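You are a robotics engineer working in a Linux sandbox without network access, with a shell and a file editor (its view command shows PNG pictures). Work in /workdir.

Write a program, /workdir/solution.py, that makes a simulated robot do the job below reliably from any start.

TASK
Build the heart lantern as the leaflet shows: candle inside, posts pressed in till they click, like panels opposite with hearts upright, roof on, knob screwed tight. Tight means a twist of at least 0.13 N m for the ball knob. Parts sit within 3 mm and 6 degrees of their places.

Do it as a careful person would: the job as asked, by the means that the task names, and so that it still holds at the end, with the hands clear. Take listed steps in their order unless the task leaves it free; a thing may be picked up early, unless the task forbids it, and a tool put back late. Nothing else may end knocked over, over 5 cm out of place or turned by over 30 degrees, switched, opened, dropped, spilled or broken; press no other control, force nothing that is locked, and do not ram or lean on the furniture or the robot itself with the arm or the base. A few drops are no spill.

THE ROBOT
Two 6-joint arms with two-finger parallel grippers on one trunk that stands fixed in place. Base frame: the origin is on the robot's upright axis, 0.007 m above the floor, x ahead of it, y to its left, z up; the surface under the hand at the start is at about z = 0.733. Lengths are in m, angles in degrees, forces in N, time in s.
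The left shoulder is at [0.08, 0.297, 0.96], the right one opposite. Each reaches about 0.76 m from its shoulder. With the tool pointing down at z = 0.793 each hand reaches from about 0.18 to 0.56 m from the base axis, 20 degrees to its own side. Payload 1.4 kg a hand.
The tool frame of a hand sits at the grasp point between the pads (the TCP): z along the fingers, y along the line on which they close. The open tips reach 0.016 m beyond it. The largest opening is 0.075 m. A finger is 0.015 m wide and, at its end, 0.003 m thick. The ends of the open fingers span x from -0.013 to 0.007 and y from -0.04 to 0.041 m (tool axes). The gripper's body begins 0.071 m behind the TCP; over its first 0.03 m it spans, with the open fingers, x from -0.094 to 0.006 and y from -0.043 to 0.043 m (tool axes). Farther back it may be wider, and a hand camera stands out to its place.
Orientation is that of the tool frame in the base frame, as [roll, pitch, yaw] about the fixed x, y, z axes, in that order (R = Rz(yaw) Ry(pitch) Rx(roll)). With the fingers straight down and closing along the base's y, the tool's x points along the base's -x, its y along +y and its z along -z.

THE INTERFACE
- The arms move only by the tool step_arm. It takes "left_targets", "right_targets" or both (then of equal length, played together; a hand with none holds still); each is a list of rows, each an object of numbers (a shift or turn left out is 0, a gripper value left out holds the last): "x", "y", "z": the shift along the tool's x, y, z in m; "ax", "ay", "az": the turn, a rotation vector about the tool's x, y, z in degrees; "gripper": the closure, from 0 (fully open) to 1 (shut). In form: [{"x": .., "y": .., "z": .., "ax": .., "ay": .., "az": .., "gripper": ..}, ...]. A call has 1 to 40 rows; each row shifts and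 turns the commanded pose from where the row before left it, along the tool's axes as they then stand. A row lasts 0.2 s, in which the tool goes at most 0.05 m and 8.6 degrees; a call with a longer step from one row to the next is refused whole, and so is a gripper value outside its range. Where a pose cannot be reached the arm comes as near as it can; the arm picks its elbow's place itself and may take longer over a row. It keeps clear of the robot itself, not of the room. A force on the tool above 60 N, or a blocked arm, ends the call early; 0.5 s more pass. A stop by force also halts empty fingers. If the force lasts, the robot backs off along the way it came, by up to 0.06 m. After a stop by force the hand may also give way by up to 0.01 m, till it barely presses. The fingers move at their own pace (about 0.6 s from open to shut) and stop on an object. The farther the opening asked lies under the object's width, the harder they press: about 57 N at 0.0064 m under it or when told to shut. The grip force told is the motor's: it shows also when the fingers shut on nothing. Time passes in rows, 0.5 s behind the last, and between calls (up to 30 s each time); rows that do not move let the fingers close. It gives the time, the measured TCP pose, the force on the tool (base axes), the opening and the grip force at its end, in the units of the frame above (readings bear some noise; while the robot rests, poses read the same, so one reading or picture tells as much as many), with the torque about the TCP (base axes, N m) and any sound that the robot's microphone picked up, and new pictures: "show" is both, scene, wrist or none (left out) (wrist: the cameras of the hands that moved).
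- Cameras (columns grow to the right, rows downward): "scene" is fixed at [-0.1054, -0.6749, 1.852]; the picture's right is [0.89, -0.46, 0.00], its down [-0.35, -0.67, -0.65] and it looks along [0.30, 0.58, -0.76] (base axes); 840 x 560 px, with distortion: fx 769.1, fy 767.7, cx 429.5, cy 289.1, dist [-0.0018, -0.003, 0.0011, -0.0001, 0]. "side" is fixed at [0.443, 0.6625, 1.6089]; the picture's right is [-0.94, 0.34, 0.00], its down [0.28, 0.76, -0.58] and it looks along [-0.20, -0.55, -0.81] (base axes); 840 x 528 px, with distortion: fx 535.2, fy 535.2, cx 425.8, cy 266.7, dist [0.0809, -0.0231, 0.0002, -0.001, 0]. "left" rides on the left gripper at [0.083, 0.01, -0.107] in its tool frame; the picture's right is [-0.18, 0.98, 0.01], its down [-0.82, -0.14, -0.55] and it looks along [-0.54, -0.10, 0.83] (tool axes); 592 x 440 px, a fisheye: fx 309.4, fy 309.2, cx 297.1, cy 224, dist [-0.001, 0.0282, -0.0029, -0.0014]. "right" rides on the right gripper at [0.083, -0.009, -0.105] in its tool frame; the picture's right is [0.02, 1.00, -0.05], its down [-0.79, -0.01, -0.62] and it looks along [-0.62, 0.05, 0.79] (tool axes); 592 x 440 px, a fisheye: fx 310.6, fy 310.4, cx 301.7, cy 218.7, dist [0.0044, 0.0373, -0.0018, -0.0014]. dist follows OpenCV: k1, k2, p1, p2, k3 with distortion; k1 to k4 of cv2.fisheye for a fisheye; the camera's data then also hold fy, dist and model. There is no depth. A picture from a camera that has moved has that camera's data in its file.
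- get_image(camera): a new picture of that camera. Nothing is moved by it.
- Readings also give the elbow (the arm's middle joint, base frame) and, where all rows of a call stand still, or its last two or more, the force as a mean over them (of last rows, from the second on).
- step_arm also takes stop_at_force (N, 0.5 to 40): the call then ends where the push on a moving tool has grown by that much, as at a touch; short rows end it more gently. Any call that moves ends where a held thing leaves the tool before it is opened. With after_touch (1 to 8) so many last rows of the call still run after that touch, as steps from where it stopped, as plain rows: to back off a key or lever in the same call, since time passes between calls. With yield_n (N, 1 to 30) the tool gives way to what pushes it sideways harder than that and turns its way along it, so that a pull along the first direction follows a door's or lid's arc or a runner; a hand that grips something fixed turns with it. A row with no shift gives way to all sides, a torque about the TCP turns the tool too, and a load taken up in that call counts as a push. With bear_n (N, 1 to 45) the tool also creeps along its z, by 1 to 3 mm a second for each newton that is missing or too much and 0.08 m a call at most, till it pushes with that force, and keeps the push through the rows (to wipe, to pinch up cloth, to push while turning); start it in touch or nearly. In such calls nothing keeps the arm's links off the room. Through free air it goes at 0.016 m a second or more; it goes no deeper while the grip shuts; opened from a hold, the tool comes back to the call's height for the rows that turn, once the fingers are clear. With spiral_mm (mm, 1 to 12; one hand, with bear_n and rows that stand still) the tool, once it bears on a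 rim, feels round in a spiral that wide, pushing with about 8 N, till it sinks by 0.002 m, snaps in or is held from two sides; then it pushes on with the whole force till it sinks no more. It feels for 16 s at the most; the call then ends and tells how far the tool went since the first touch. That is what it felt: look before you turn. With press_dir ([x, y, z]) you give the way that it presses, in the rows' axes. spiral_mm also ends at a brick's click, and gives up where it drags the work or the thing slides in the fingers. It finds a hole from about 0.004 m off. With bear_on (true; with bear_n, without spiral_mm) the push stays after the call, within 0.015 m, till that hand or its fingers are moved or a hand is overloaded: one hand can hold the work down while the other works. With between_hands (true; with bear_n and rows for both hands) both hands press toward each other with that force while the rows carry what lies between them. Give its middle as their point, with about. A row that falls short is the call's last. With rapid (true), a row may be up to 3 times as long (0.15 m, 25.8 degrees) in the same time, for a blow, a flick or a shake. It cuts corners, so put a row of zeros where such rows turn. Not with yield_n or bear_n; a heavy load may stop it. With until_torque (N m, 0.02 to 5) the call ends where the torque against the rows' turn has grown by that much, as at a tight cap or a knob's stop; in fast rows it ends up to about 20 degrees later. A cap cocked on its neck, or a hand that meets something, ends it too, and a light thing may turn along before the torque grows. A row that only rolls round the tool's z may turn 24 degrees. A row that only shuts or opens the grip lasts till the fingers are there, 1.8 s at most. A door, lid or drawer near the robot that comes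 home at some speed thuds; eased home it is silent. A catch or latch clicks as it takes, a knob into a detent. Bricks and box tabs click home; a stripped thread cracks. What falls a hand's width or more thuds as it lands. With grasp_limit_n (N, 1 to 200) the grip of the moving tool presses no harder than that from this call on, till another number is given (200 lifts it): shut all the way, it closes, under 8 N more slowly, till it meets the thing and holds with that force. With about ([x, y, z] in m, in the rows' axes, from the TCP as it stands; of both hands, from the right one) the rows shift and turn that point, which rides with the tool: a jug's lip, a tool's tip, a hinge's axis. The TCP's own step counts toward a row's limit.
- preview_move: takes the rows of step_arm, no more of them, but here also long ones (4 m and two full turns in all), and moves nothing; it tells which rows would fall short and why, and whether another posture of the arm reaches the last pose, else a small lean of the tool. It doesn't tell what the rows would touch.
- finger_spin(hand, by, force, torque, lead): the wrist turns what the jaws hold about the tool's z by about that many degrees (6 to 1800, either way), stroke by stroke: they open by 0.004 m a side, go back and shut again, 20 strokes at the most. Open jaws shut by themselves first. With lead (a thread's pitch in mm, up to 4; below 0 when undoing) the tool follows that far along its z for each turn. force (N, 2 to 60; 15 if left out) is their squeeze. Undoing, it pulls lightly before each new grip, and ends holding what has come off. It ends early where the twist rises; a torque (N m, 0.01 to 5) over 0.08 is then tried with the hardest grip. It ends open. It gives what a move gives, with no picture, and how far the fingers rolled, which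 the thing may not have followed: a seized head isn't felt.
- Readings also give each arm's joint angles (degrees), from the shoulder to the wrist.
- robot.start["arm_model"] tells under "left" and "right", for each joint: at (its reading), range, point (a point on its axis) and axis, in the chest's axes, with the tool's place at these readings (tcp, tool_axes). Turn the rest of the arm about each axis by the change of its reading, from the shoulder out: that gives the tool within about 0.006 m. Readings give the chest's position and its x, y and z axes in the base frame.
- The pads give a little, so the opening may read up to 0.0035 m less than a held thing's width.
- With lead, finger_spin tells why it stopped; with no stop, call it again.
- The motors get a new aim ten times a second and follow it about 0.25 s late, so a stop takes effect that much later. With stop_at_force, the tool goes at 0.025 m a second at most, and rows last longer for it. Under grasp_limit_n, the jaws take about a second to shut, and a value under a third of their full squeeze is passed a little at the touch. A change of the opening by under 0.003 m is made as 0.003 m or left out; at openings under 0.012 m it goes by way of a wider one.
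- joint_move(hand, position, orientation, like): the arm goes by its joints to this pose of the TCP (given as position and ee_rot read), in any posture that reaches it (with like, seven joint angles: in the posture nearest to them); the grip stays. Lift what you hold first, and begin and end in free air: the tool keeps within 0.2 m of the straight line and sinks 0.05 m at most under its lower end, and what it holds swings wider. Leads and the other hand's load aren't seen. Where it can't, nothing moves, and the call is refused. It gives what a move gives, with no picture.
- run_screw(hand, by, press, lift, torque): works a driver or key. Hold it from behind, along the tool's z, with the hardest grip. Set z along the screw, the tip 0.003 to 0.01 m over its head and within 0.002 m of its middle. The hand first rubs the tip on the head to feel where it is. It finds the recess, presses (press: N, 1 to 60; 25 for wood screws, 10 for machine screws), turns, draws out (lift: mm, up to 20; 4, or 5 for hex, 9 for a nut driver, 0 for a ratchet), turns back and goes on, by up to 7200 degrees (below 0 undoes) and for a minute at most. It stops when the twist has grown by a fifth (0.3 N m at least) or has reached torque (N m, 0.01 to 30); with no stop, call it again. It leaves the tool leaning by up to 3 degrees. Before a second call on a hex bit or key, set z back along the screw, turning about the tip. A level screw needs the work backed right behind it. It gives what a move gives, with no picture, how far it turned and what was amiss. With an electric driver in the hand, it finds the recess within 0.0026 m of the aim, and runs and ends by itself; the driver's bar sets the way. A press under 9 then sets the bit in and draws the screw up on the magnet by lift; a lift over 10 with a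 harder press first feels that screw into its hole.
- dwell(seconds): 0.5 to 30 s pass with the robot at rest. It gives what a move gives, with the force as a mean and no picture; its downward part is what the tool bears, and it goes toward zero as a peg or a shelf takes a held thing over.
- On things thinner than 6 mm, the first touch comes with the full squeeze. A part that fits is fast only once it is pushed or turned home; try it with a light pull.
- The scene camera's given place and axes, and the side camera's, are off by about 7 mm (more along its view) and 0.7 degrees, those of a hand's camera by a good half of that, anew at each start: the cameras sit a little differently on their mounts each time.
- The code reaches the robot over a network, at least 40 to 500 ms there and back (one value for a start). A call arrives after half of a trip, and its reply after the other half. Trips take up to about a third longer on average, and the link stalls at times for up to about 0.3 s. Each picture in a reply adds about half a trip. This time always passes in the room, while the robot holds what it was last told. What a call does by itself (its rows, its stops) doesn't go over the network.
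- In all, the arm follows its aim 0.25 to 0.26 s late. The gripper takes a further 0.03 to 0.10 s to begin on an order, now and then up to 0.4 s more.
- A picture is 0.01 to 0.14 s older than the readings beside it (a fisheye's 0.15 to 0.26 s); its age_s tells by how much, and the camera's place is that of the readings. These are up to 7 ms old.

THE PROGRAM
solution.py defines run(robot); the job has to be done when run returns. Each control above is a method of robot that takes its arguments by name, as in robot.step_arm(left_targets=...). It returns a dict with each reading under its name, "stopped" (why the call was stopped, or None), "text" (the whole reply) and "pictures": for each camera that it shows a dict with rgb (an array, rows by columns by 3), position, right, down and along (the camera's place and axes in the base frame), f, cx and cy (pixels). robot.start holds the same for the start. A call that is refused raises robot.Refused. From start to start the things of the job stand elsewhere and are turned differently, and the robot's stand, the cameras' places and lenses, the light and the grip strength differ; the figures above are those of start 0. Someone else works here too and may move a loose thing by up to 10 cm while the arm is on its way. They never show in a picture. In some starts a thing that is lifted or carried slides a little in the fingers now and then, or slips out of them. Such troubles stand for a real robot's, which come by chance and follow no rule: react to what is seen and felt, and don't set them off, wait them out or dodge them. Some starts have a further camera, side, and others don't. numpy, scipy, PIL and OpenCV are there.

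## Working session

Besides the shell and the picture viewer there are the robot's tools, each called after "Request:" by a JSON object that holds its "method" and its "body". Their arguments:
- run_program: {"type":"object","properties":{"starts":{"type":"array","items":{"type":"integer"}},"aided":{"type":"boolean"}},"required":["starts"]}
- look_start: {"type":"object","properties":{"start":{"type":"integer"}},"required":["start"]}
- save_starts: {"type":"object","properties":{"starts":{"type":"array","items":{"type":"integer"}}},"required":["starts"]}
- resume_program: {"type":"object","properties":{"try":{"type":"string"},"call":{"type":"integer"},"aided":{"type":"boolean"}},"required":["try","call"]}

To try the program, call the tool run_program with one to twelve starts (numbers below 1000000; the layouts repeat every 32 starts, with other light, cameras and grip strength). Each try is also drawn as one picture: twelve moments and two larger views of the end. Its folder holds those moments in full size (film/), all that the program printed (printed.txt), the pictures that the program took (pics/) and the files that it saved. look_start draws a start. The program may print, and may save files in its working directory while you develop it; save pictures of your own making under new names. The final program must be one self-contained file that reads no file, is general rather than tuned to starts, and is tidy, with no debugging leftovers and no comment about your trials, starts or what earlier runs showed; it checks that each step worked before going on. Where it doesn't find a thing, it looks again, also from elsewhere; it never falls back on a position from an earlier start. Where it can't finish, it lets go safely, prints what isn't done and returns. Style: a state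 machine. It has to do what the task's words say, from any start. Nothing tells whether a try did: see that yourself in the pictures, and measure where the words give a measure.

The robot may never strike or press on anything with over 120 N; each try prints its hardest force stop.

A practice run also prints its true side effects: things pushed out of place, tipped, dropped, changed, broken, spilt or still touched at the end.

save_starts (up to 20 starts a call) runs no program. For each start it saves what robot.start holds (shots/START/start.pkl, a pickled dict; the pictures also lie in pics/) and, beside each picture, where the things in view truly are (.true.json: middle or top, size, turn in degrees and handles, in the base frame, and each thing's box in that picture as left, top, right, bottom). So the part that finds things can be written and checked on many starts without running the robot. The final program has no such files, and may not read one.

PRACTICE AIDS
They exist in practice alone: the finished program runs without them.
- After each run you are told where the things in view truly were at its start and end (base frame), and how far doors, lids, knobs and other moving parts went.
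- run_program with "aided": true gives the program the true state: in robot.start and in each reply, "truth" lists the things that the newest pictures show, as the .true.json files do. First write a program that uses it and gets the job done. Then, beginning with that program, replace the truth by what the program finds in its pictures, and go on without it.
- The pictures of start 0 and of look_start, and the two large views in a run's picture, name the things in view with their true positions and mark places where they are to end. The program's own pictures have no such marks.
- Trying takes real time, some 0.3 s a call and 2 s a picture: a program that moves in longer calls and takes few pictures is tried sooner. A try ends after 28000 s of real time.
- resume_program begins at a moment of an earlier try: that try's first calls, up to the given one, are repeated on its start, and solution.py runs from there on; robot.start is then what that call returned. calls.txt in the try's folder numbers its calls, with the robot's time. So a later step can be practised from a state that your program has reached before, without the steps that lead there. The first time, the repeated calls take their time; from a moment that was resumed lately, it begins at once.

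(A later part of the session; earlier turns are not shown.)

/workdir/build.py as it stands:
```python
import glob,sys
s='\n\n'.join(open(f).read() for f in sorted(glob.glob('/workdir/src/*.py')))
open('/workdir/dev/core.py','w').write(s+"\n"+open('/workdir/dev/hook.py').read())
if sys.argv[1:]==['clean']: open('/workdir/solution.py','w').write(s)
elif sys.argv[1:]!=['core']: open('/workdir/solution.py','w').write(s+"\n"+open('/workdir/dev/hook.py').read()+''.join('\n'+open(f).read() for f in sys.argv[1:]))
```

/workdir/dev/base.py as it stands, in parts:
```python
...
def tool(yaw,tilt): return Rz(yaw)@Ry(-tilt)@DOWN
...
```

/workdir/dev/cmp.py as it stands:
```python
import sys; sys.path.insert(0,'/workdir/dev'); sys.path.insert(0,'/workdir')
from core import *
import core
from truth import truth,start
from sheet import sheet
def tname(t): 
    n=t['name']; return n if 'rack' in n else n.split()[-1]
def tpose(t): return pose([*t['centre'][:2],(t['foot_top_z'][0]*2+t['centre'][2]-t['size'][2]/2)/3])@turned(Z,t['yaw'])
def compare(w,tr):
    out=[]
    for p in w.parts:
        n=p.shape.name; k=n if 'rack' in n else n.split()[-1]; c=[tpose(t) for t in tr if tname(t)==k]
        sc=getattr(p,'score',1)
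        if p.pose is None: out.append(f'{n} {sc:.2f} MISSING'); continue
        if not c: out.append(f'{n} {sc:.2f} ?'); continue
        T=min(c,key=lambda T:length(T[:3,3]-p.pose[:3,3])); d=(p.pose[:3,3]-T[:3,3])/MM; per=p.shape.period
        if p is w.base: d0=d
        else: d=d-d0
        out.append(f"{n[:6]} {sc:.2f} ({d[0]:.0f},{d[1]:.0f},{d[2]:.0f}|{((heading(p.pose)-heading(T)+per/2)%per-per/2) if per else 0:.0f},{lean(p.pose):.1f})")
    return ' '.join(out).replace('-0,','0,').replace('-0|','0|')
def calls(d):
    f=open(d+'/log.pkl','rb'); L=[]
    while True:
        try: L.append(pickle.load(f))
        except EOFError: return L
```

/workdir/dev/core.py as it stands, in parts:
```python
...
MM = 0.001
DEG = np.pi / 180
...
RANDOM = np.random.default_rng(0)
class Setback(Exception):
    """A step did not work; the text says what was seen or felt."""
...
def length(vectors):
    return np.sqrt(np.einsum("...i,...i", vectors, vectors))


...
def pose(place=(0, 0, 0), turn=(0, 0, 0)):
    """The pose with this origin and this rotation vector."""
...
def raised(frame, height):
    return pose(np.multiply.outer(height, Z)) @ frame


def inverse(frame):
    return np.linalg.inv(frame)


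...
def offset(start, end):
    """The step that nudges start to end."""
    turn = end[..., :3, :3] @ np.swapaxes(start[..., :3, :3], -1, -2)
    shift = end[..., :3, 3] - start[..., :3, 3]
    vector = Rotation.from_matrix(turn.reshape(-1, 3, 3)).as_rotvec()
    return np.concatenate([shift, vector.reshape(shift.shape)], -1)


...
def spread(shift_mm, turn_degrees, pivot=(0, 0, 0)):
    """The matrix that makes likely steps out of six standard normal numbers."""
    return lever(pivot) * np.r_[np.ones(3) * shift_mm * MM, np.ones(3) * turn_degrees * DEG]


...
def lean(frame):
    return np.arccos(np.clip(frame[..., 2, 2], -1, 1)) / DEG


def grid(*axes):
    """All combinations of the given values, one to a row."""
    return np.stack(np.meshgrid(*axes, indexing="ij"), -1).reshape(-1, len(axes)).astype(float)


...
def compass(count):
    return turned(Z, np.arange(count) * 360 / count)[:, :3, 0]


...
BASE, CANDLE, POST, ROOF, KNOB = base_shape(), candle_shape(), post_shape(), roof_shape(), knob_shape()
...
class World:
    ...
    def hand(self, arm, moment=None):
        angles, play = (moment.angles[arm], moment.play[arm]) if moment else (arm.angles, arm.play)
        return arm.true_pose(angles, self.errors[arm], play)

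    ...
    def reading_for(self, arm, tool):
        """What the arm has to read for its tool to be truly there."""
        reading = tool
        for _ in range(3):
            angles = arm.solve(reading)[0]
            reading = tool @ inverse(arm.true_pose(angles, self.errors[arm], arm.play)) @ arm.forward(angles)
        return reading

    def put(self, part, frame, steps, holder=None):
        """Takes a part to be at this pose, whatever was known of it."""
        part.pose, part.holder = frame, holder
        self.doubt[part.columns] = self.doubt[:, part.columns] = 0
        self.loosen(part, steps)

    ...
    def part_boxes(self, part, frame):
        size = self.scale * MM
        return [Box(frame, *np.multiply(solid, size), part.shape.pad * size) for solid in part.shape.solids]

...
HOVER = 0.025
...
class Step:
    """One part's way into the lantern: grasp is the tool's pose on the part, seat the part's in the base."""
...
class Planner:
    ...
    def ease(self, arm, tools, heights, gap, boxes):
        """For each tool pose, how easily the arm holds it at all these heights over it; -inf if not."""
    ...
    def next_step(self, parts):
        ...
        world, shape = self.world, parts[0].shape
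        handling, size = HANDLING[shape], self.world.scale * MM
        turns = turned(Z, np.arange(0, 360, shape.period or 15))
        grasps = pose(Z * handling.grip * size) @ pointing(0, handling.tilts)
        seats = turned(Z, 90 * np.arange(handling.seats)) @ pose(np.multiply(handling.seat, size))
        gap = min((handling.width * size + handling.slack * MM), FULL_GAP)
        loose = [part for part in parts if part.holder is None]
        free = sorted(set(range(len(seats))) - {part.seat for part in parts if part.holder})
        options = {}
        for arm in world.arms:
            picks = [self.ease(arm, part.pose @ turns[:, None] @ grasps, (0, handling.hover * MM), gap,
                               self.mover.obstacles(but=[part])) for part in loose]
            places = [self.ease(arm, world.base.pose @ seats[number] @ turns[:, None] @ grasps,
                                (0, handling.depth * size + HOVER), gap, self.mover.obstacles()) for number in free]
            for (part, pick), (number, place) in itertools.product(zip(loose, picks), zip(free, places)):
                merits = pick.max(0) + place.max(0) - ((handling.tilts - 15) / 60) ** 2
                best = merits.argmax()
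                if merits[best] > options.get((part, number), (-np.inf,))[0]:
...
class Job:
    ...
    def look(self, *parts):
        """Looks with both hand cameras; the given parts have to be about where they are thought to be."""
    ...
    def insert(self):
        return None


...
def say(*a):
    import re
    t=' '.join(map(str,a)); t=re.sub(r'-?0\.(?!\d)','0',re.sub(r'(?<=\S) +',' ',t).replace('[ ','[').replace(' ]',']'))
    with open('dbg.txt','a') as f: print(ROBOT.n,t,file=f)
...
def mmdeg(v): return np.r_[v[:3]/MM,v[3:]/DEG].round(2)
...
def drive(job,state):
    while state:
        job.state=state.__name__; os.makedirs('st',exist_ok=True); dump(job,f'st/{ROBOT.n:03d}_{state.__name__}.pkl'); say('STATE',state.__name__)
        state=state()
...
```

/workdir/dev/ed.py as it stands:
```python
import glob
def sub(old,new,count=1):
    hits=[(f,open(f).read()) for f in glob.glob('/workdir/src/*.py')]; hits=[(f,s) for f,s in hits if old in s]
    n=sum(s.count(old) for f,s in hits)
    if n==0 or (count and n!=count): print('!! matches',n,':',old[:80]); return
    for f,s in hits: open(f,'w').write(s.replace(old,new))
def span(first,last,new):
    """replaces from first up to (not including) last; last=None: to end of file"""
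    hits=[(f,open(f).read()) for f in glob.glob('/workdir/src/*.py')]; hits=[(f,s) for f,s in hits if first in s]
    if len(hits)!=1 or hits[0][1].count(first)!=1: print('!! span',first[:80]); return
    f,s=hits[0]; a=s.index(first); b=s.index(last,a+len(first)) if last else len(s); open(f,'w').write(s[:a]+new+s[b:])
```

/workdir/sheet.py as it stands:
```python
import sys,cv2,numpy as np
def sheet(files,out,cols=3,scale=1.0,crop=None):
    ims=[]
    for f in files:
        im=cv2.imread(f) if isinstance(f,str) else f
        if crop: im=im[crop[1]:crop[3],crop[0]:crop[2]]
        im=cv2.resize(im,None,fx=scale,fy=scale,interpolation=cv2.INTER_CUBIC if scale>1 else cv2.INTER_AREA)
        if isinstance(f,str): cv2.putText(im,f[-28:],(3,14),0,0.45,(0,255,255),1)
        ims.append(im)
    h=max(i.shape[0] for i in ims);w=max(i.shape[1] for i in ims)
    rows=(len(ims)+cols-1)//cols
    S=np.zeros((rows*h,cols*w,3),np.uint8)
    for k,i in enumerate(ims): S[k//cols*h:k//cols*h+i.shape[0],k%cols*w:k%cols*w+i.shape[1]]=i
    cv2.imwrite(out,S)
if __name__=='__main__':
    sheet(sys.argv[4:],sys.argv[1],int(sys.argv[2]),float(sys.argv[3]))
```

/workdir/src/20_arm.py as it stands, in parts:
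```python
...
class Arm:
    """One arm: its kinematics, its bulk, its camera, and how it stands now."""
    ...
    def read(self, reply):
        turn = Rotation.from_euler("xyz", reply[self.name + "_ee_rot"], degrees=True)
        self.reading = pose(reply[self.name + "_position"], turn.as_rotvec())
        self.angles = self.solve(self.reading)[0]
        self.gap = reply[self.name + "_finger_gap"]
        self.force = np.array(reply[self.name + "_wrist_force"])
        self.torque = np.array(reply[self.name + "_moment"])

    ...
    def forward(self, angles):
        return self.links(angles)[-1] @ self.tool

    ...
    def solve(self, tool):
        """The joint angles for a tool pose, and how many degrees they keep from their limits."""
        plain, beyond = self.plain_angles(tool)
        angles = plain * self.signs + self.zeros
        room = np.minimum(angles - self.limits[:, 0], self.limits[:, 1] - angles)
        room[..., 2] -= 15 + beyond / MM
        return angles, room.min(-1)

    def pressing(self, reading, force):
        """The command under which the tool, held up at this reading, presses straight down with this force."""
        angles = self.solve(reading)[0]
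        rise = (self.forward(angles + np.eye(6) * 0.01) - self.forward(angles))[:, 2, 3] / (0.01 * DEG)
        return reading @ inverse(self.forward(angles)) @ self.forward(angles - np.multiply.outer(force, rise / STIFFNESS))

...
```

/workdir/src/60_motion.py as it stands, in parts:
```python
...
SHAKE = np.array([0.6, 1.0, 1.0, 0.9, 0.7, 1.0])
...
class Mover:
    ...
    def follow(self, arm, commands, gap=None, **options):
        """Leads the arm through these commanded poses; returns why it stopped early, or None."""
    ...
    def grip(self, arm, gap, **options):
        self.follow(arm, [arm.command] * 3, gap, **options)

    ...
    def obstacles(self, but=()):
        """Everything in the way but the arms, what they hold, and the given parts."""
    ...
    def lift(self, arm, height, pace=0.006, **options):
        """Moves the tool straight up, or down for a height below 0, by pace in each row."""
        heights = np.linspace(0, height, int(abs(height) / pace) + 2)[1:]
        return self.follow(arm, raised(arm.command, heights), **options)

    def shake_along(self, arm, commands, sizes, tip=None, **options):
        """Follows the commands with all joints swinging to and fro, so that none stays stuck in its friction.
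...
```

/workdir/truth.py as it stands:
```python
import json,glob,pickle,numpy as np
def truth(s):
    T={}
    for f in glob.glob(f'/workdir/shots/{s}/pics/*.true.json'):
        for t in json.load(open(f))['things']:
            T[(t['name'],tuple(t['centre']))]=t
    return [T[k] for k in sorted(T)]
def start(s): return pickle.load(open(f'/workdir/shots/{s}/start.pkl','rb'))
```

Request:
{"method": "run_program", "body": {"starts": [26]}}

```text
start 26: the program ran to its end; ended at 358 s after 197 calls; force stops 0; side effects: none; picture: runs/013_start26/film.png
truly, at the start (base frame, m): lantern base middle [0.405, 0.092, 0.755], turned 102.0 degrees; flameless candle middle [0.345, 0.518, 0.779], turned 23.0 degrees; lantern panel middle [0.387, 0.451, 0.803], turned 15.0 degrees; lantern panel middle [0.395, 0.399, 0.803], turned -165.0 degrees; lantern panel middle [0.421, 0.299, 0.803], turned -165.0 degrees; lantern panel middle [0.398, 0.371, 0.803], turned -171.0 degrees; lantern roof middle [0.384, -0.123, 0.775], turned 100.0 degrees; lantern post middle [0.6, 0.031, 0.811], turned 89.0 degrees; lantern post middle [0.599, -0.025, 0.811], turned 89.0 degrees; lantern post middle [0.598, -0.081, 0.811], turned 95.0 degrees; lantern post middle [0.596, -0.138, 0.811], turned 175.0 degrees; ball knob middle [0.257, 0.246, 0.754], turned 53.0 degrees; lantern project board middle [0.43, 0.144, 0.736], turned -76.0 degrees; panel rack middle [0.402, 0.374, 0.754], turned -75.0 degrees; post rack middle [0.598, -0.053, 0.751], turned -91.0 degrees; lantern leaflet middle [0.757, 0.205, 0.861], turned -78.0 degrees
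truly, at the end (base frame, m): lantern base middle [0.404, 0.091, 0.755], turned 102.0 degrees; flameless candle middle [0.404, 0.091, 0.802], turned 25.0 degrees; lantern panel middle [0.387, 0.451, 0.803], turned 15.0 degrees; lantern panel middle [0.395, 0.399, 0.803], turned -165.0 degrees; lantern panel middle [0.422, 0.299, 0.803], turned -165.0 degrees; lantern panel middle [0.398, 0.371, 0.803], turned -171.0 degrees; lantern roof middle [0.384, -0.123, 0.775], turned 100.0 degrees; lantern post middle [0.588, 0.028, 0.811], turned 92.0 degrees; lantern post middle [0.44, 0.147, 0.814], turned 102.0 degrees; lantern post middle [0.46, 0.055, 0.814], turned 101.0 degrees; lantern post middle [0.368, 0.036, 0.814], turned -168.0 degrees; ball knob middle [0.257, 0.246, 0.754], turned 53.0 degrees; lantern project board middle [0.43, 0.144, 0.736], turned -76.0 degrees; panel rack middle [0.402, 0.374, 0.754], turned -75.0 degrees; lantern leaflet middle [0.757, 0.205, 0.861], turned -78.0 degrees; post rack middle [0.591, -0.056, 0.751], turned -88.0 degrees
ent call last):
  File "solution.py", line 1449, in run
    try: _G['_run'](ROBOT)
         ~~~~~~~~~~^^^^^^^
  File "solution.py", line 1487, in _run
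    job=Job(robot); drive(job,job.survey)
                    ~~~~~^^^^^^^^^^^^^^^^
  File "solution.py", line 1463, in drive
    state=state()
  File "solution.py", line 1348, in choose
    self.step = self.planner.next_step(parts)
                ~~~~~~~~~~~~~~~~~~~~~~^^^^^^^
  File "solution.py", line 1282, in next_step
    raise Setback(f"no arm can bring a {shape.name} to its place")
<run_path>.Setback: no arm can bring a post to its place
```

```bash
cd /workdir && tail -n +30 runs/013_start26/dbg.txt | grep -v STATE | cut -c1-170 | head -110
```

```text
90    approach 1 [0 0.2 -1. -0.1 0.1 0]
93   look post [0.83 0.8 0.72] [-0.1 0 -0.2 0 0.2 0.1] 
94    gap 0.0178 0.018764045498039384 slip [1.38 -0.27 1.25 0.05 0.37 -0.14] 53.9
98   look post [0.8 0.54 0.67] [0 -0.1 0 0 0 -0.2] 
102   look post [0.89 0] [0.1 0 -0.2 0 -0.1 0] base [0.91 0] [0 0 0 0 0 0] 
103    approach 0 [1.5 0.4 -2.7 -0.3 -0.3 -0.1]
104    approach 1 [0.5 2.2 2.8 0.5 -0.3 0.1]
105    approach 2 [-0.2 1.3 1.4 0.1 0 0.2]
108   look post [0.87 0] [-0.1 0 -0.1 0 -0.1 -0.1] base [0.92 0] [0.1 -0.2 0 0 0 0] 
109    seek [0.3 -0.8 -8.6 0 -0.3 0.1] [-1.2 -1.5 -0.6]
110     down [-0.5 -0.3 0.6 0.1 0.4 0.2] lag [5.8 5.1 11.3 1.6 -1.1 0] [1.2 2.5 3.4] [-0.03 0.04 -0.06] 0.0178
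111     7 [-2.2 0 -0.6 0.1 0.7 0.2] lag [14.6 16.4 25. 4.3 -4. -0.1] [0.3 0.8 6.2] [0 0.01 0.01] 0.0178
112 SOUND heard: snap
112     10 [-2.6 -0.1 -2.2 0.1 0.8 0.4] lag [21.4 23.3 33.8 6.2 -5.9 -0.1] [1.5 2.1 10.2] [-0.25 -0.04 -0.02] 0.0178
113     back [-0.3 -0.3 0.1 0.1 0.2 0.3] lag [2. 2.1 3.5 0.6 -0.8 0] [2.9 5. 1.4] [-0.17 0.02 -0.08] 0.0178
118   look post [0.79 0.82 0.67] [0.5 0.2 0 -0.2 -0.4 -0.2] base [0.92 0] [-0.2 -0.3 0 0 0 0.2] 
118    sits [0.09 -0.06 0.06 -0.08 -0.2 0.07]
118 PLAN post right seat 3 tilt 30 [-0.17 -0.25 -0.06]
124   look post [0.83 0.81 0.73] [-0.4 0 0.3 0.1 -0.1 1.1] 
125    approach 0 [0.4 -0.1 4.7 0.1 -0.1 0.2]
126    approach 1 [0.6 -0.8 -0.4 -0.1 -0.1 -0.1]
127    approach 0 [1.7 0 4. 0.1 -0.6 0]
128    approach 1 [1.6 -0.4 1.1 0.1 -0.2 -0.2]
129    approach 2 [0.2 -0.2 -1.7 -0.1 0 -0.1]
132   look post [0.73 0.76 0.67] [-0.1 0.2 -0.2 0.1 0 0.2] 
133    gap 0.0182 0.018765720573635635 slip [1.39 1.74 1.17 -0.15 0.06 -0.23] 53.7
137   look post [0.67 0.69 0.66] [-0.3 1. 0 -0.4 -0.2 0.1] 
141   look post [0.85 0.81 0.67] [0.3 0 0 0 0.4 0] base [0.9 0] [0.4 0.4 0.1 0 0 0] 
142    approach 0 [2.7 0.1 3.1 0.4 -0.4 -0.3]
143    approach 1 [1.9 2.2 3.5 0.5 -0.3 -0.1]
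144    approach 2 [0.5 1.6 2.7 0.2 -0.2 0.1]
145    approach 3 [1.4 -0.7 -0.4 0 -0.3 0.1]
148   look post [0.85 0] [0 -0.1 -0.1 0 0 0] base [0.88 0] [0.2 0 0.1 0 0 0] 
149    seek [0.3 -0.5 -8.1 0.1 -0.1 0.1] [-1.6 -1.9 -0.9]
150     down [-0.4 -0.4 0.5 0 0.3 -0.1] lag [7.1 5.3 14.7 1.6 -1.8 -0.3] [1.6 1.1 2.3] [0 0.05 -0.04] 0.018
151     7 [-1. -1.1 -1.2 0 0.5 -0.3] lag [19.6 15.4 34.1 4.7 -5.5 -0.6] [-4. -4.7 5.8] [0.03 -0.02 0.08] 0.018
152 SOUND heard: snap
152     10 [-2.3 -0.2 -2.7 -0.2 0.7 -0.1] lag [27.8 24.4 46.7 6.6 -7.9 -0.5] [1.2 3.6 10.7] [0.04 -0.21 0.02] 0.0178
153     back [-0.6 -0.1 0 -0.2 0.3 -0.2] lag [2.5 2.9 4.8 0.5 -0.8 -0.2] [-0.4 -0.3 0.8] [0.11 -0.14 0.01] 0.0178
158   look post [0.82 0.82 0.65] [0.6 -0.1 0 0 -0.6 -0.4] base [0.89 0] [0.2 -0.3 0 0 0 0.1] 
158    sits [0.03 -0.05 -0.03 -0.13 -0.27 -0.62]
158 PLAN post right seat 0 tilt 40 [-0.17 -10]
164   look post [0.31 0.59 0.64] [-4.7 -5.3 -0.8 0.1 0 2.3] 
165    approach 0 [1.6 0 7.7 0.4 -0.6 0.2]
166    approach 1 [-0.3 -0.2 1.8 0 -0.1 -0.1]
167    approach 0 [-0.5 -0.6 -4.3 -0.2 0.4 -0.1]
168    approach 1 [-0.3 -0.6 -1.9 -0.1 0 0]
171   look post [0.69 0.65 0.67] [-0.6 2.4 0.7 0 -0.3 0.4] 
172    gap 0.0178 0.018760488707710746 slip [1.91 0.11 -0.24 0.02 -0.24 -0.38] 54.4
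176   look post [0.72 0.74 0.69] [0 0 -1. -0.1 0.2 -0.2] 
180   look post [0.83 0.75 0.65] [0.1 0.1 -0.1 0 0.1 0] base [0.75 0.72 0.37] [-0.2 -0.2 0 0 0 0] 
181    approach 0 [2.7 1.4 2.8 0.4 -0.4 -0.4]
182    approach 1 [1.8 1.3 3.2 0.3 -0.4 -0.1]
183    approach 2 [2.6 1.9 5.1 0.4 -0.6 0.1]
184    approach 3 [1.4 -1.2 2.6 0.1 -0.3 0]
187   look post [0.88 0] [0.1 0.1 -0.1 0 0 0] base [0.77 0.76 0.36] [0 -0.1 -0.1 0 0 0] 
188    seek [0.2 -0.1 -9.2 0 0.2 -0.1] [5.4 8.9 2.4]
189     down [0.5 -0.9 0.9 -0.1 0.2 0.1] lag [7.8 6.4 18.6 2.2 -1.9 -0.2] [4. 6.3 3.8] [-0.07 0.03 -0.04] 0.0178
190     7 [-1.6 -1.1 -1.5 -0.3 0.6 0.4] lag [18.7 20.7 43. 6.2 -5.8 -0.6] [-3.4 -5.8 4.3] [0.06 -0.02 0.07] 0.0178
191 SOUND heard: snap
191     10 [-2.9 -0.1 -3.2 -0.3 0.7 0.6] lag [26.8 31.6 59.4 8.9 -8.3 -0.8] [1.9 2.7 8.9] [0.05 -0.22 0.09] 0.0178
192     back [-0.5 -0.7 -0.2 -0.1 0.2 0.2] lag [1.7 2.9 5.7 0.9 -0.8 0] [-2.7 -2.9 1.4] [-0.01 0 0.02] 0.0178
197   look post [0.86 0] [0.9 0.8 0.3 0.2 -0.5 1.4] base [0.76 0.68 0.38] [0.1 0 0 0 0 0] 
197    sits [0.26 0.24 0.12 0.14 -0.22 1.65]
197 Traceback (most recent call last):
  File "solution.py", line 1449, in run
    try: _G['_run'](ROBOT)
         ~~~~~~~~~~^^^^^^^
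  File "solution.py", line 1487, in _run
    job=Job(robot); drive(job,job.survey)
                    ~~~~~^^^^^^^^^^^^^^^^
  File "solution.py", line 1463, in drive
    state=state()
  File "solution.py", line 1348, in choose
    self.step = self.planner.next_step(parts)
                ~~~~~~~~~~~~~~~~~~~~~~^^^^^^^
  File "solution.py", line 1282, in next_step
    raise Setback(f"no arm can bring a {shape.name} to its place")
<run_path>.Setback: no arm can bring a post to its place
```

```bash
cd /workdir && cat > /tmp/e.py <<'E'
from ed import *
span('''        options = {}
''',None,'''        options, later = {}, {}
        for arm in world.arms:
            picks = [self.ease(arm, part.pose @ turns[:, None] @ grasps, (0, handling.hover * MM), gap,
                               self.mover.obstacles(but=[part])) for part in loose]
            for number in free:
                others = [box for other in free if other != number
                          for box in world.part_boxes(loose[0], world.base.pose @ seats[other])]
                place, last = (self.ease(arm, world.base.pose @ seats[number] @ turns[:, None] @ grasps,
                                         (0, handling.depth * size + HOVER), gap, self.mover.obstacles() + boxes)
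                               for boxes in ([], others))
                for part, pick in zip(loose, picks):
                    merits = pick.max(0) + place.max(0) - ((handling.tilts - 15) / 60) ** 2
                    later[part, number] = max(later.get((part, number), -10), (pick.max(0) + last.max(0)).max())
                    best = merits.argmax()
                    if merits[best] > options.get((part, number), (-np.inf,))[0]:
                        first, second = turns[pick[:, best].argmax()], turns[place[:, best].argmax()]
                        step = Step(part, arm, first @ grasps[best], seats[number] @ second @ inverse(first), number, world.scale)
                        options[part, number] = merits[best], step
        best = -np.inf, None
        for numbers in itertools.permutations(free):
            pairs = list(zip(loose, numbers))
            kinds = {number: part.shape for part, number in pairs + [(part, part.seat) for part in parts if part.holder]}
            if all(kinds[number] is kinds[(number + 2) % len(seats)] for number in kinds):
                for pair in set(pairs) & set(options):
                    merit = options[pair][0] + sum(options.get(other, (-10,))[0] + later[other] for other in pairs) - later[pair]
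                    if merit > best[0]:
                        best = merit, options[pair][1]
        step = best[1]
        if step is None:
            raise Setback(f"no arm can bring a {shape.name} to its place")
        say('PLAN', step.part.shape.name, step.arm.name, 'seat', step.number, 'tilt', round(180 - lean(step.grasp)), round(best[0],2))
        return step
''')
E
PYTHONPATH=dev python3 /tmp/e.py; python3 build.py dev/x1.py
```

```text
(no output)
```

Request:
{"method": "run_program", "body": {"starts": [26]}}

```text
start 26: the program ran to its end; ended at 301 s after 155 calls; force stops 0; side effects: lantern post is still touched; picture: runs/014_start26/film.png
truly, at the start (base frame, m): lantern base middle [0.405, 0.092, 0.755], turned 102.0 degrees; flameless candle middle [0.345, 0.518, 0.779], turned 23.0 degrees; lantern panel middle [0.387, 0.451, 0.803], turned 15.0 degrees; lantern panel middle [0.395, 0.399, 0.803], turned -165.0 degrees; lantern panel middle [0.421, 0.299, 0.803], turned -165.0 degrees; lantern panel middle [0.398, 0.371, 0.803], turned -171.0 degrees; lantern roof middle [0.384, -0.123, 0.775], turned 100.0 degrees; lantern post middle [0.6, 0.031, 0.811], turned 89.0 degrees; lantern post middle [0.599, -0.025, 0.811], turned 89.0 degrees; lantern post middle [0.598, -0.081, 0.811], turned 95.0 degrees; lantern post middle [0.596, -0.138, 0.811], turned 175.0 degrees; ball knob middle [0.257, 0.246, 0.754], turned 53.0 degrees; lantern project board middle [0.43, 0.144, 0.736], turned -76.0 degrees; panel rack middle [0.402, 0.374, 0.754], turned -75.0 degrees; post rack middle [0.598, -0.053, 0.751], turned -91.0 degrees; lantern leaflet middle [0.757, 0.205, 0.861], turned -78.0 degrees
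truly, at the end (base frame, m): lantern base middle [0.405, 0.092, 0.755], turned 102.0 degrees; flameless candle middle [0.404, 0.092, 0.802], turned 25.0 degrees; lantern panel middle [0.387, 0.451, 0.803], turned 15.0 degrees; lantern panel middle [0.395, 0.399, 0.803], turned -165.0 degrees; lantern panel middle [0.422, 0.299, 0.803], turned -165.0 degrees; lantern panel middle [0.398, 0.371, 0.803], turned -171.0 degrees; lantern roof middle [0.384, -0.123, 0.775], turned 100.0 degrees; lantern post middle [0.596, 0.029, 0.811], turned 89.0 degrees; lantern post middle [0.595, -0.027, 0.811], turned 89.0 degrees; lantern post middle [0.465, 0.057, 0.825], turned 102.0 degrees; lantern post middle [0.369, 0.036, 0.814], turned -168.0 degrees; ball knob middle [0.257, 0.246, 0.754], turned 53.0 degrees; lantern project board middle [0.43, 0.144, 0.736], turned -76.0 degrees; post rack middle [0.595, -0.055, 0.751], turned -91.0 degrees; panel rack middle [0.402, 0.374, 0.754], turned -75.0 degrees; lantern leaflet middle [0.757, 0.205, 0.861], turned -78.0 degrees
```

```bash
cd /workdir && grep PLAN runs/014_start26/dbg.txt; tail -n 22 runs/014_start26/dbg.txt | grep -v STATE | cut -c1-170
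```

```text
48 PLAN candle left seat 0 tilt 15 0.0
83 PLAN post right seat 2 tilt 25 -0.55
120 PLAN post right seat 3 tilt 30 -0.55
126   look post [0.9 0] [0.1 -0.2 0 0.1 0 -0.2] 
127    approach 0 [0.3 -1. -2.6 0 0.5 0]
128    approach 0 [3.4 1.8 6.6 0.5 -0.7 -0.1]
129    approach 1 [0.4 -0.2 -0.4 0.2 -0.3 0]
132   look post [0.86 0] [-0.1 0 0 0 0.1 0.3] 
133    gap 0.018 0.018753847170411113 slip [0.94 -0.01 1.16 -0.2 -0.06 -0.02] 53.6
137   look post [0.91 0] [-1.5 0.4 -2.3 -0.1 -0.6 0.2] 
141   look post [0.81 0.86 0.66] [-0.5 0.1 0.4 -0.1 0 -0.1] base [0.89 0] [0.4 0.5 0 0 0 0.2] 
142    approach 0 [-1. 2.3 -1.9 0.4 0.4 -0.1]
143    approach 1 [1.8 1.6 2.7 0.3 -0.2 -0.1]
144    approach 2 [1.2 1. 2.6 0.2 -0.4 0]
147   look post [0.84 0.86 0.63] [0 0 0 0 0.2 -0.1] base [0.86 0] [0 -0.1 0.1 0 0 0] 
148    seek [-2.5 2.2 -1.3 0.2 -0.2 0.7] [-5.4 -5.3 2.1]
149    seek [1.7 2.8 -0.4 0.5 -0.6 0] [3.7 3.6 4.1]
150    seek [4.1 3.4 -0.6 0.7 -0.5 0] [1.7 2.3 1.9]
151    seek [5.4 1.4 -0.5 0.4 -1.1 0.2] [3. 3.6 2.1]
152    seek [4.3 2.2 -0.9 0.3 -1. 0.2] [-1.4 -1.7 1.]
152 NOT IN
155   look post [0.88 0] [0.5 -0.1 -0.3 0 0.4 0] base [0.82 0.82 0.37] [0 0 0 0 0 0.1] 
```

View /workdir/runs/014_start26/dbg/155.jpg

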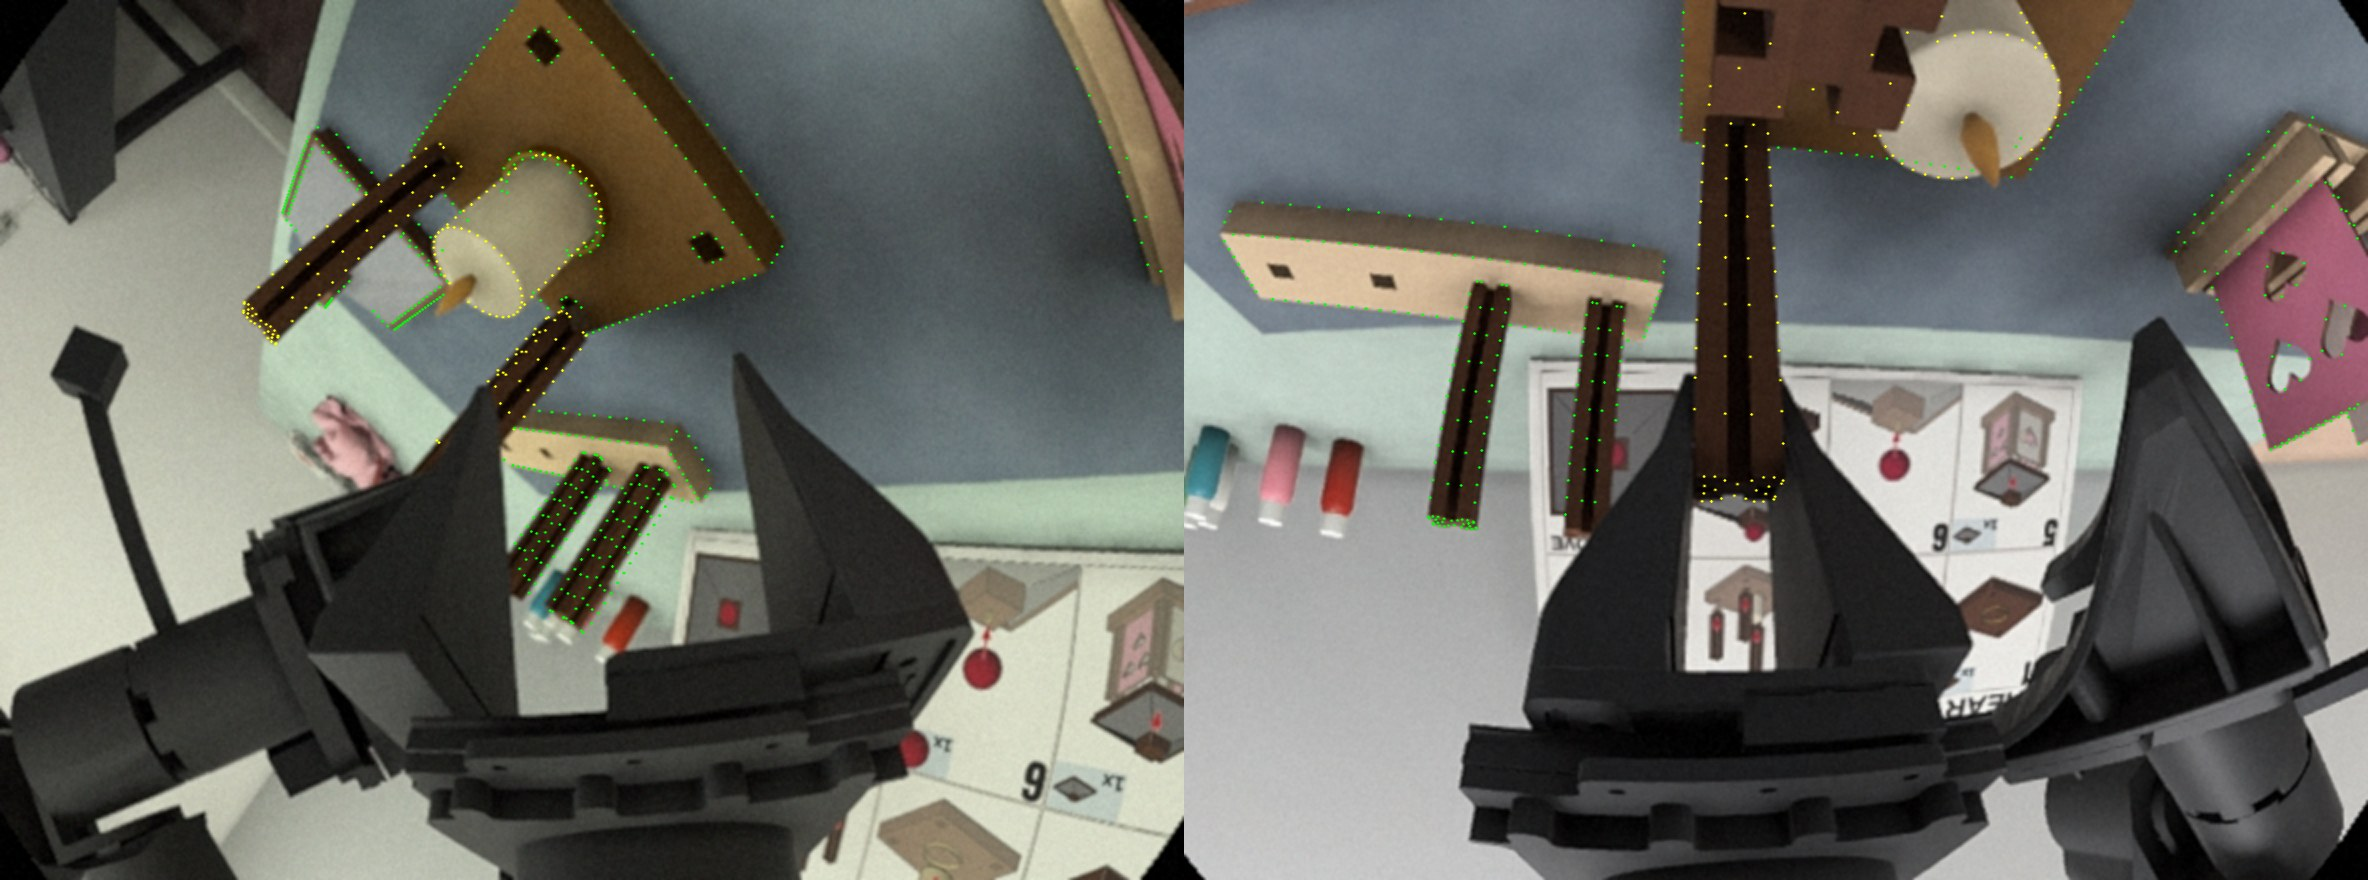

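```bash
cd /workdir && export OMP_NUM_THREADS=1 OPENBLAS_NUM_THREADS=1 && cat > t21.py <<'E'
import sys,re; sys.path.insert(0,'/workdir/dev')
from cmp import *
d=sys.argv[1]; L=calls(d); st=start(int(d.split('start')[1]))
tags={int(l.split()[0]):l.split()[1]+l.split()[2][:1] for l in open(d+'/dbg.txt') if 'approach' in l}
arm=Arm('right',st); cmd=arm.reading
for n,(name,k,r) in enumerate(L):
    if name=='step_arm' and 'right_targets' in k:
        C=[]
        for row in k['right_targets']:
            cmd=cmd@pose([row[c] for c in 'xyz'],np.array([row['a'+c] for c in 'xyz'])*DEG); C.append(cmd)
        q0=arm.angles; arm.read(r); Q=arm.solve(np.array(C))[0]
        if n in tags: print(n,tags[n][-1],'dq',(arm.angles-Q[-1]).round(2),'last',((Q[-2]-Q[-1]) if tags[n][-1]!='0' else q0-Q[-1]).round(1))
E
python3 t21.py runs/013_start26
```

```text
87 0 dq [ 0.23 -0.09 -0.3   0.11 -0.08 -0.09] last [ 0.4 -0.7  1.3 -0.8 -0.   0.4]
88 1 dq [-0.1   0.78 -1.33  0.64 -0.29 -0.31] last [ 0.2  0.4 -0.5  0.4  0.2 -0.3]
89 0 dq [ 0.02  0.17  0.56 -0.2  -0.02 -0.21] last [ -0.1   3.6 -17.2  13.5  -0.3  -0.4]
90 1 dq [-0.04 -0.29  0.36 -0.23 -0.06  0.05] last [-0.2 -0.3  0.3 -0.3 -0.2  0.3]
103 0 dq [-0.16 -0.51  0.14  0.28 -0.5  -0.09] last [-0.2 -0.5 -2.7  4.  -0.5 -0.1]
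104 1 dq [-0.05  0.41 -0.14  0.29  0.1   0.01] last [ 0.2 -0.3  0.3 -0.3  0.2 -0.3]
105 2 dq [-0.08  0.05  0.24 -0.16  0.08  0.12] last [-0.2  0.2 -0.2  0.1 -0.3  0.3]
125 0 dq [ 0.06 -0.11  1.23 -0.88  0.18  0.25] last [ 0.2  0.1 -0.3 -0.2  0.9  0.9]
126 1 dq [ 0.06  0.29 -0.72  0.57 -0.12  0.06] last [-0.1 -0.2  0.2 -0.2 -0.1  0.3]
127 0 dq [ 0.03  0.32  0.11  0.16 -0.07  0.13] last [  0.    1.6 -13.5  11.9  -0.1   0. ]
128 1 dq [ 0.1  -0.21  0.58 -0.19 -0.01 -0.06] last [ 0.2  0.3 -0.4  0.3  0.2 -0.3]
129 2 dq [ 0.   -0.14 -0.11  0.19 -0.08 -0.02] last [-0.1 -0.3  0.2 -0.2 -0.1  0.3]
142 0 dq [ 0.21  0.32 -0.01  0.17 -0.01 -0.18] last [ 0.1  1.  -4.5  4.5  0.  -0.4]
143 1 dq [ 0.03  0.19  0.28  0.06  0.09 -0.14] last [ 0.2 -0.4  0.5 -0.5  0.2 -0.4]
144 2 dq [-0.05  0.1   0.37 -0.23  0.04 -0.05] last [ 0.2 -0.4  0.5 -0.5  0.2 -0.3]
145 3 dq [ 0.06  0.21 -0.56  0.59 -0.12  0.22] last [-0.2  0.3 -0.2  0.2 -0.2  0.2]
165 0 dq [ 0.11  0.46  0.58 -0.26  0.21  0.31] last [ 0.4  3.3 -6.7  4.1  1.4  2.9]
166 1 dq [-0.02  0.14  0.11 -0.23 -0.1  -0.07] last [-0.2 -0.4  0.5 -0.4 -0.2  0.4]
167 0 dq [ 0.02 -0.52  0.23 -0.25 -0.02 -0.03] last [-0.1 -0.8 -8.3  9.2 -0.1 -0.1]
168 1 dq [ 0.01 -0.03 -0.35  0.29 -0.09  0.06] last [-0.2 -0.4  0.5 -0.5 -0.2  0.4]
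181 0 dq [ 0.04 -0.12  0.63 -0.13 -0.32 -0.31] last [-0.1 -0.  -4.5  4.6 -0.5 -0.4]
182 1 dq [-0.02  0.16  0.19  0.1  -0.21 -0.02] last [-0.2  0.3 -0.2  0.2 -0.2  0.3]
183 2 dq [-0.    0.28  0.29  0.16 -0.19  0.21] last [ 0.2 -0.3  0.3 -0.3  0.2 -0.3]
184 3 dq [ 0.1   0.67 -0.84  0.52 -0.12  0.17] last [-0.2  0.3 -0.2  0.2 -0.2  0.3]
```

```bash
cd /workdir && cat > dev/x2.py <<'E'
def shake2(self, arm, commands, sizes, tip, choice):
    angles = arm.solve(commands)[0]
    swings = grid(*[(1, -1)] * 6) * SHAKE
    tips = (arm.forward(angles[0] + np.r_[swings, np.zeros((1, 6))]) @ pose(tip))[:, :3, 3]
    order=length(tips[:-1] - tips[-1]).argsort()
    n=len(commands)
    swing = swings[order[RANDOM.integers(0,choice,n//2+1)].repeat(2)[:n]] if choice>2 else swings[order[RANDOM.integers(0,2)]]
    beats = (sizes * (-1) ** np.arange(n))[:,None]*swing
    shaken = commands @ inverse(arm.forward(angles)) @ arm.forward(angles + beats)
    return self.follow(arm, [*shaken, commands[-1]])
def peck(self,arm,tool,tip,force,size,choice):
    entry=self.world.reading_for(arm,tool); 
    commands=np.r_[raised(entry,np.linspace(6,0,6)*MM),arm.pressing(entry,np.linspace(0,force,9)[1:])]; out=[]
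    for k,radius in enumerate((1.5,2.5,3.5,0)):
        shake2(self,arm,commands,size,tip,choice)
        miss=offset(tool@pose(tip),self.world.hand(arm)@pose(tip)); out.append(mmdeg(miss).round(1)[[0,1,2,5]])
        if miss[2]<-2.2*MM: break
        commands=pose(np.r_[compass(14),[X,0*X]]*radius*MM)@arm.pressing(entry,force)
    else: k=9
    say('PECK',force,size,choice,k,*out)
    return k<9
def insert(self):
    step,mover,world=self.step,self.mover,self.world; arm,part=step.arm,step.part
    def rep(t): say('   ',t,mmdeg(offset(world.base.pose@step.seat,world.place(part))).round(1),'lag',mmdeg(offset(arm.command,arm.reading)).round(1),arm.force,arm.torque,arm.gap)
    if part.shape is ROOF: return None
    trials=list(itertools.product((2,3.5),(0.5,1.0),(2,12))); RANDOM.shuffle(trials)
    for t in trials*(part.shape is not CANDLE):
        final=world.base.pose@step.seat@inverse(part.pose); tip=part.pose[:3,3]
        peck(mover,arm,raised(final,step.depth),tip,*t)
        shake2(mover,arm,raised(world.reading_for(arm,raised(final,step.depth)),np.linspace(-4,9,8)*MM),.8,tip,2)
        self.look(part,world.base)
    for k in range(8):
        final=world.base.pose@step.seat@inverse(part.pose); tip=part.pose[:3,3]
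        if peck(mover,arm,raised(final,step.depth),tip,3,1,2): break
        shake2(mover,arm,raised(world.reading_for(arm,raised(final,step.depth)),np.linspace(-4,9,8)*MM),.8,tip,2)
        self.look(part,world.base)
    else: return None
    home=world.reading_for(arm,final); h=arm.reading[2,3]-home[2,3]
    mover.shake_along(arm,np.r_[world.reading_for(arm,raised(final,np.linspace(h,0,int(abs(h)/.005)+2))),arm.pressing(home,np.linspace(.5,2.5,4))],.8,tip); rep('down')
    T=arm.reading; f0=2.5
    if part.shape is POST:
        for f in (7,10,13,16,20,25,30):
            mover.follow(arm,arm.pressing(T,np.linspace(f0,f,4)[1:])); f0=f
            if 'snap' in ROBOT.last['text']: break
    mover.follow(arm,arm.pressing(T,np.linspace(f0,0.5,6)[1:])); rep('back')
    world.put(part,inverse(world.base.pose)@world.place(part),spread(1,1),world.base); part.seat=step.number
    mover.grip(arm,step.opening); mover.lift(arm,step.hover+.01)
    self.look(part,world.base); say('   sits',mmdeg(offset(step.seat,part.pose)))
    return self.choose
Job.insert=insert
def _run(robot):
    job=Job(robot); drive(job,job.survey)
E
python3 build.py dev/x2.py
```

```text
(no output)
```

Request:
{"method": "run_program", "body": {"starts": [26]}}

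```text
start 26: the program ran to its end; ended at 1187 s after 646 calls; force stops 0; side effects: the hand isn't clear of lantern panel; picture: runs/015_start26/film.png
truly, at the start (base frame, m): lantern base middle [0.405, 0.092, 0.755], turned 102.0 degrees; flameless candle middle [0.345, 0.518, 0.779], turned 23.0 degrees; lantern panel middle [0.387, 0.451, 0.803], turned 15.0 degrees; lantern panel middle [0.395, 0.399, 0.803], turned -165.0 degrees; lantern panel middle [0.421, 0.299, 0.803], turned -165.0 degrees; lantern panel middle [0.398, 0.371, 0.803], turned -171.0 degrees; lantern roof middle [0.384, -0.123, 0.775], turned 100.0 degrees; lantern post middle [0.6, 0.031, 0.811], turned 89.0 degrees; lantern post middle [0.599, -0.025, 0.811], turned 89.0 degrees; lantern post middle [0.598, -0.081, 0.811], turned 95.0 degrees; lantern post middle [0.596, -0.138, 0.811], turned 175.0 degrees; ball knob middle [0.257, 0.246, 0.754], turned 53.0 degrees; lantern project board middle [0.43, 0.144, 0.736], turned -76.0 degrees; panel rack middle [0.402, 0.374, 0.754], turned -75.0 degrees; post rack middle [0.598, -0.053, 0.751], turned -91.0 degrees; lantern leaflet middle [0.757, 0.205, 0.861], turned -78.0 degrees
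truly, at the end (base frame, m): lantern base middle [0.399, 0.089, 0.755], turned 104.0 degrees; flameless candle middle [0.399, 0.089, 0.802], turned 27.0 degrees; lantern panel middle [0.387, 0.452, 0.803], turned 14.0 degrees; lantern panel middle [0.388, 0.134, 0.818], turned -167.0 degrees; lantern panel middle [0.409, 0.043, 0.818], turned -166.0 degrees; lantern panel middle [0.353, 0.078, 0.818], turned 103.0 degrees; lantern roof middle [0.384, -0.123, 0.775], turned 100.0 degrees; lantern post middle [0.434, 0.145, 0.814], turned 103.0 degrees; lantern post middle [0.343, 0.123, 0.814], turned -166.0 degrees; lantern post middle [0.456, 0.054, 0.814], turned 104.0 degrees; lantern post middle [0.365, 0.032, 0.814], turned -167.0 degrees; ball knob middle [0.257, 0.246, 0.754], turned 53.0 degrees; lantern project board middle [0.43, 0.144, 0.736], turned -76.0 degrees; post rack middle [0.593, -0.054, 0.751], turned -91.0 degrees; panel rack middle [0.401, 0.375, 0.754], turned -76.0 degrees; lantern leaflet middle [0.757, 0.205, 0.861], turned -78.0 degrees
st):
  File "solution.py", line 1456, in run
    try: _G['_run'](ROBOT)
         ~~~~~~~~~~^^^^^^^
  File "solution.py", line 1525, in _run
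    job=Job(robot); drive(job,job.survey)
                    ~~~~~^^^^^^^^^^^^^^^^
  File "solution.py", line 1470, in drive
    state=state()
  File "solution.py", line 1521, in insert
    self.look(part,world.base); say('   sits',mmdeg(offset(step.seat,part.pose)))
    ~~~~~~~~~^^^^^^^^^^^^^^^^^
  File "solution.py", line 1343, in look
    raise Setback(f"the {missing[0].shape.name} is not where it was")
<run_path>.Setback: the base is not where it was
```

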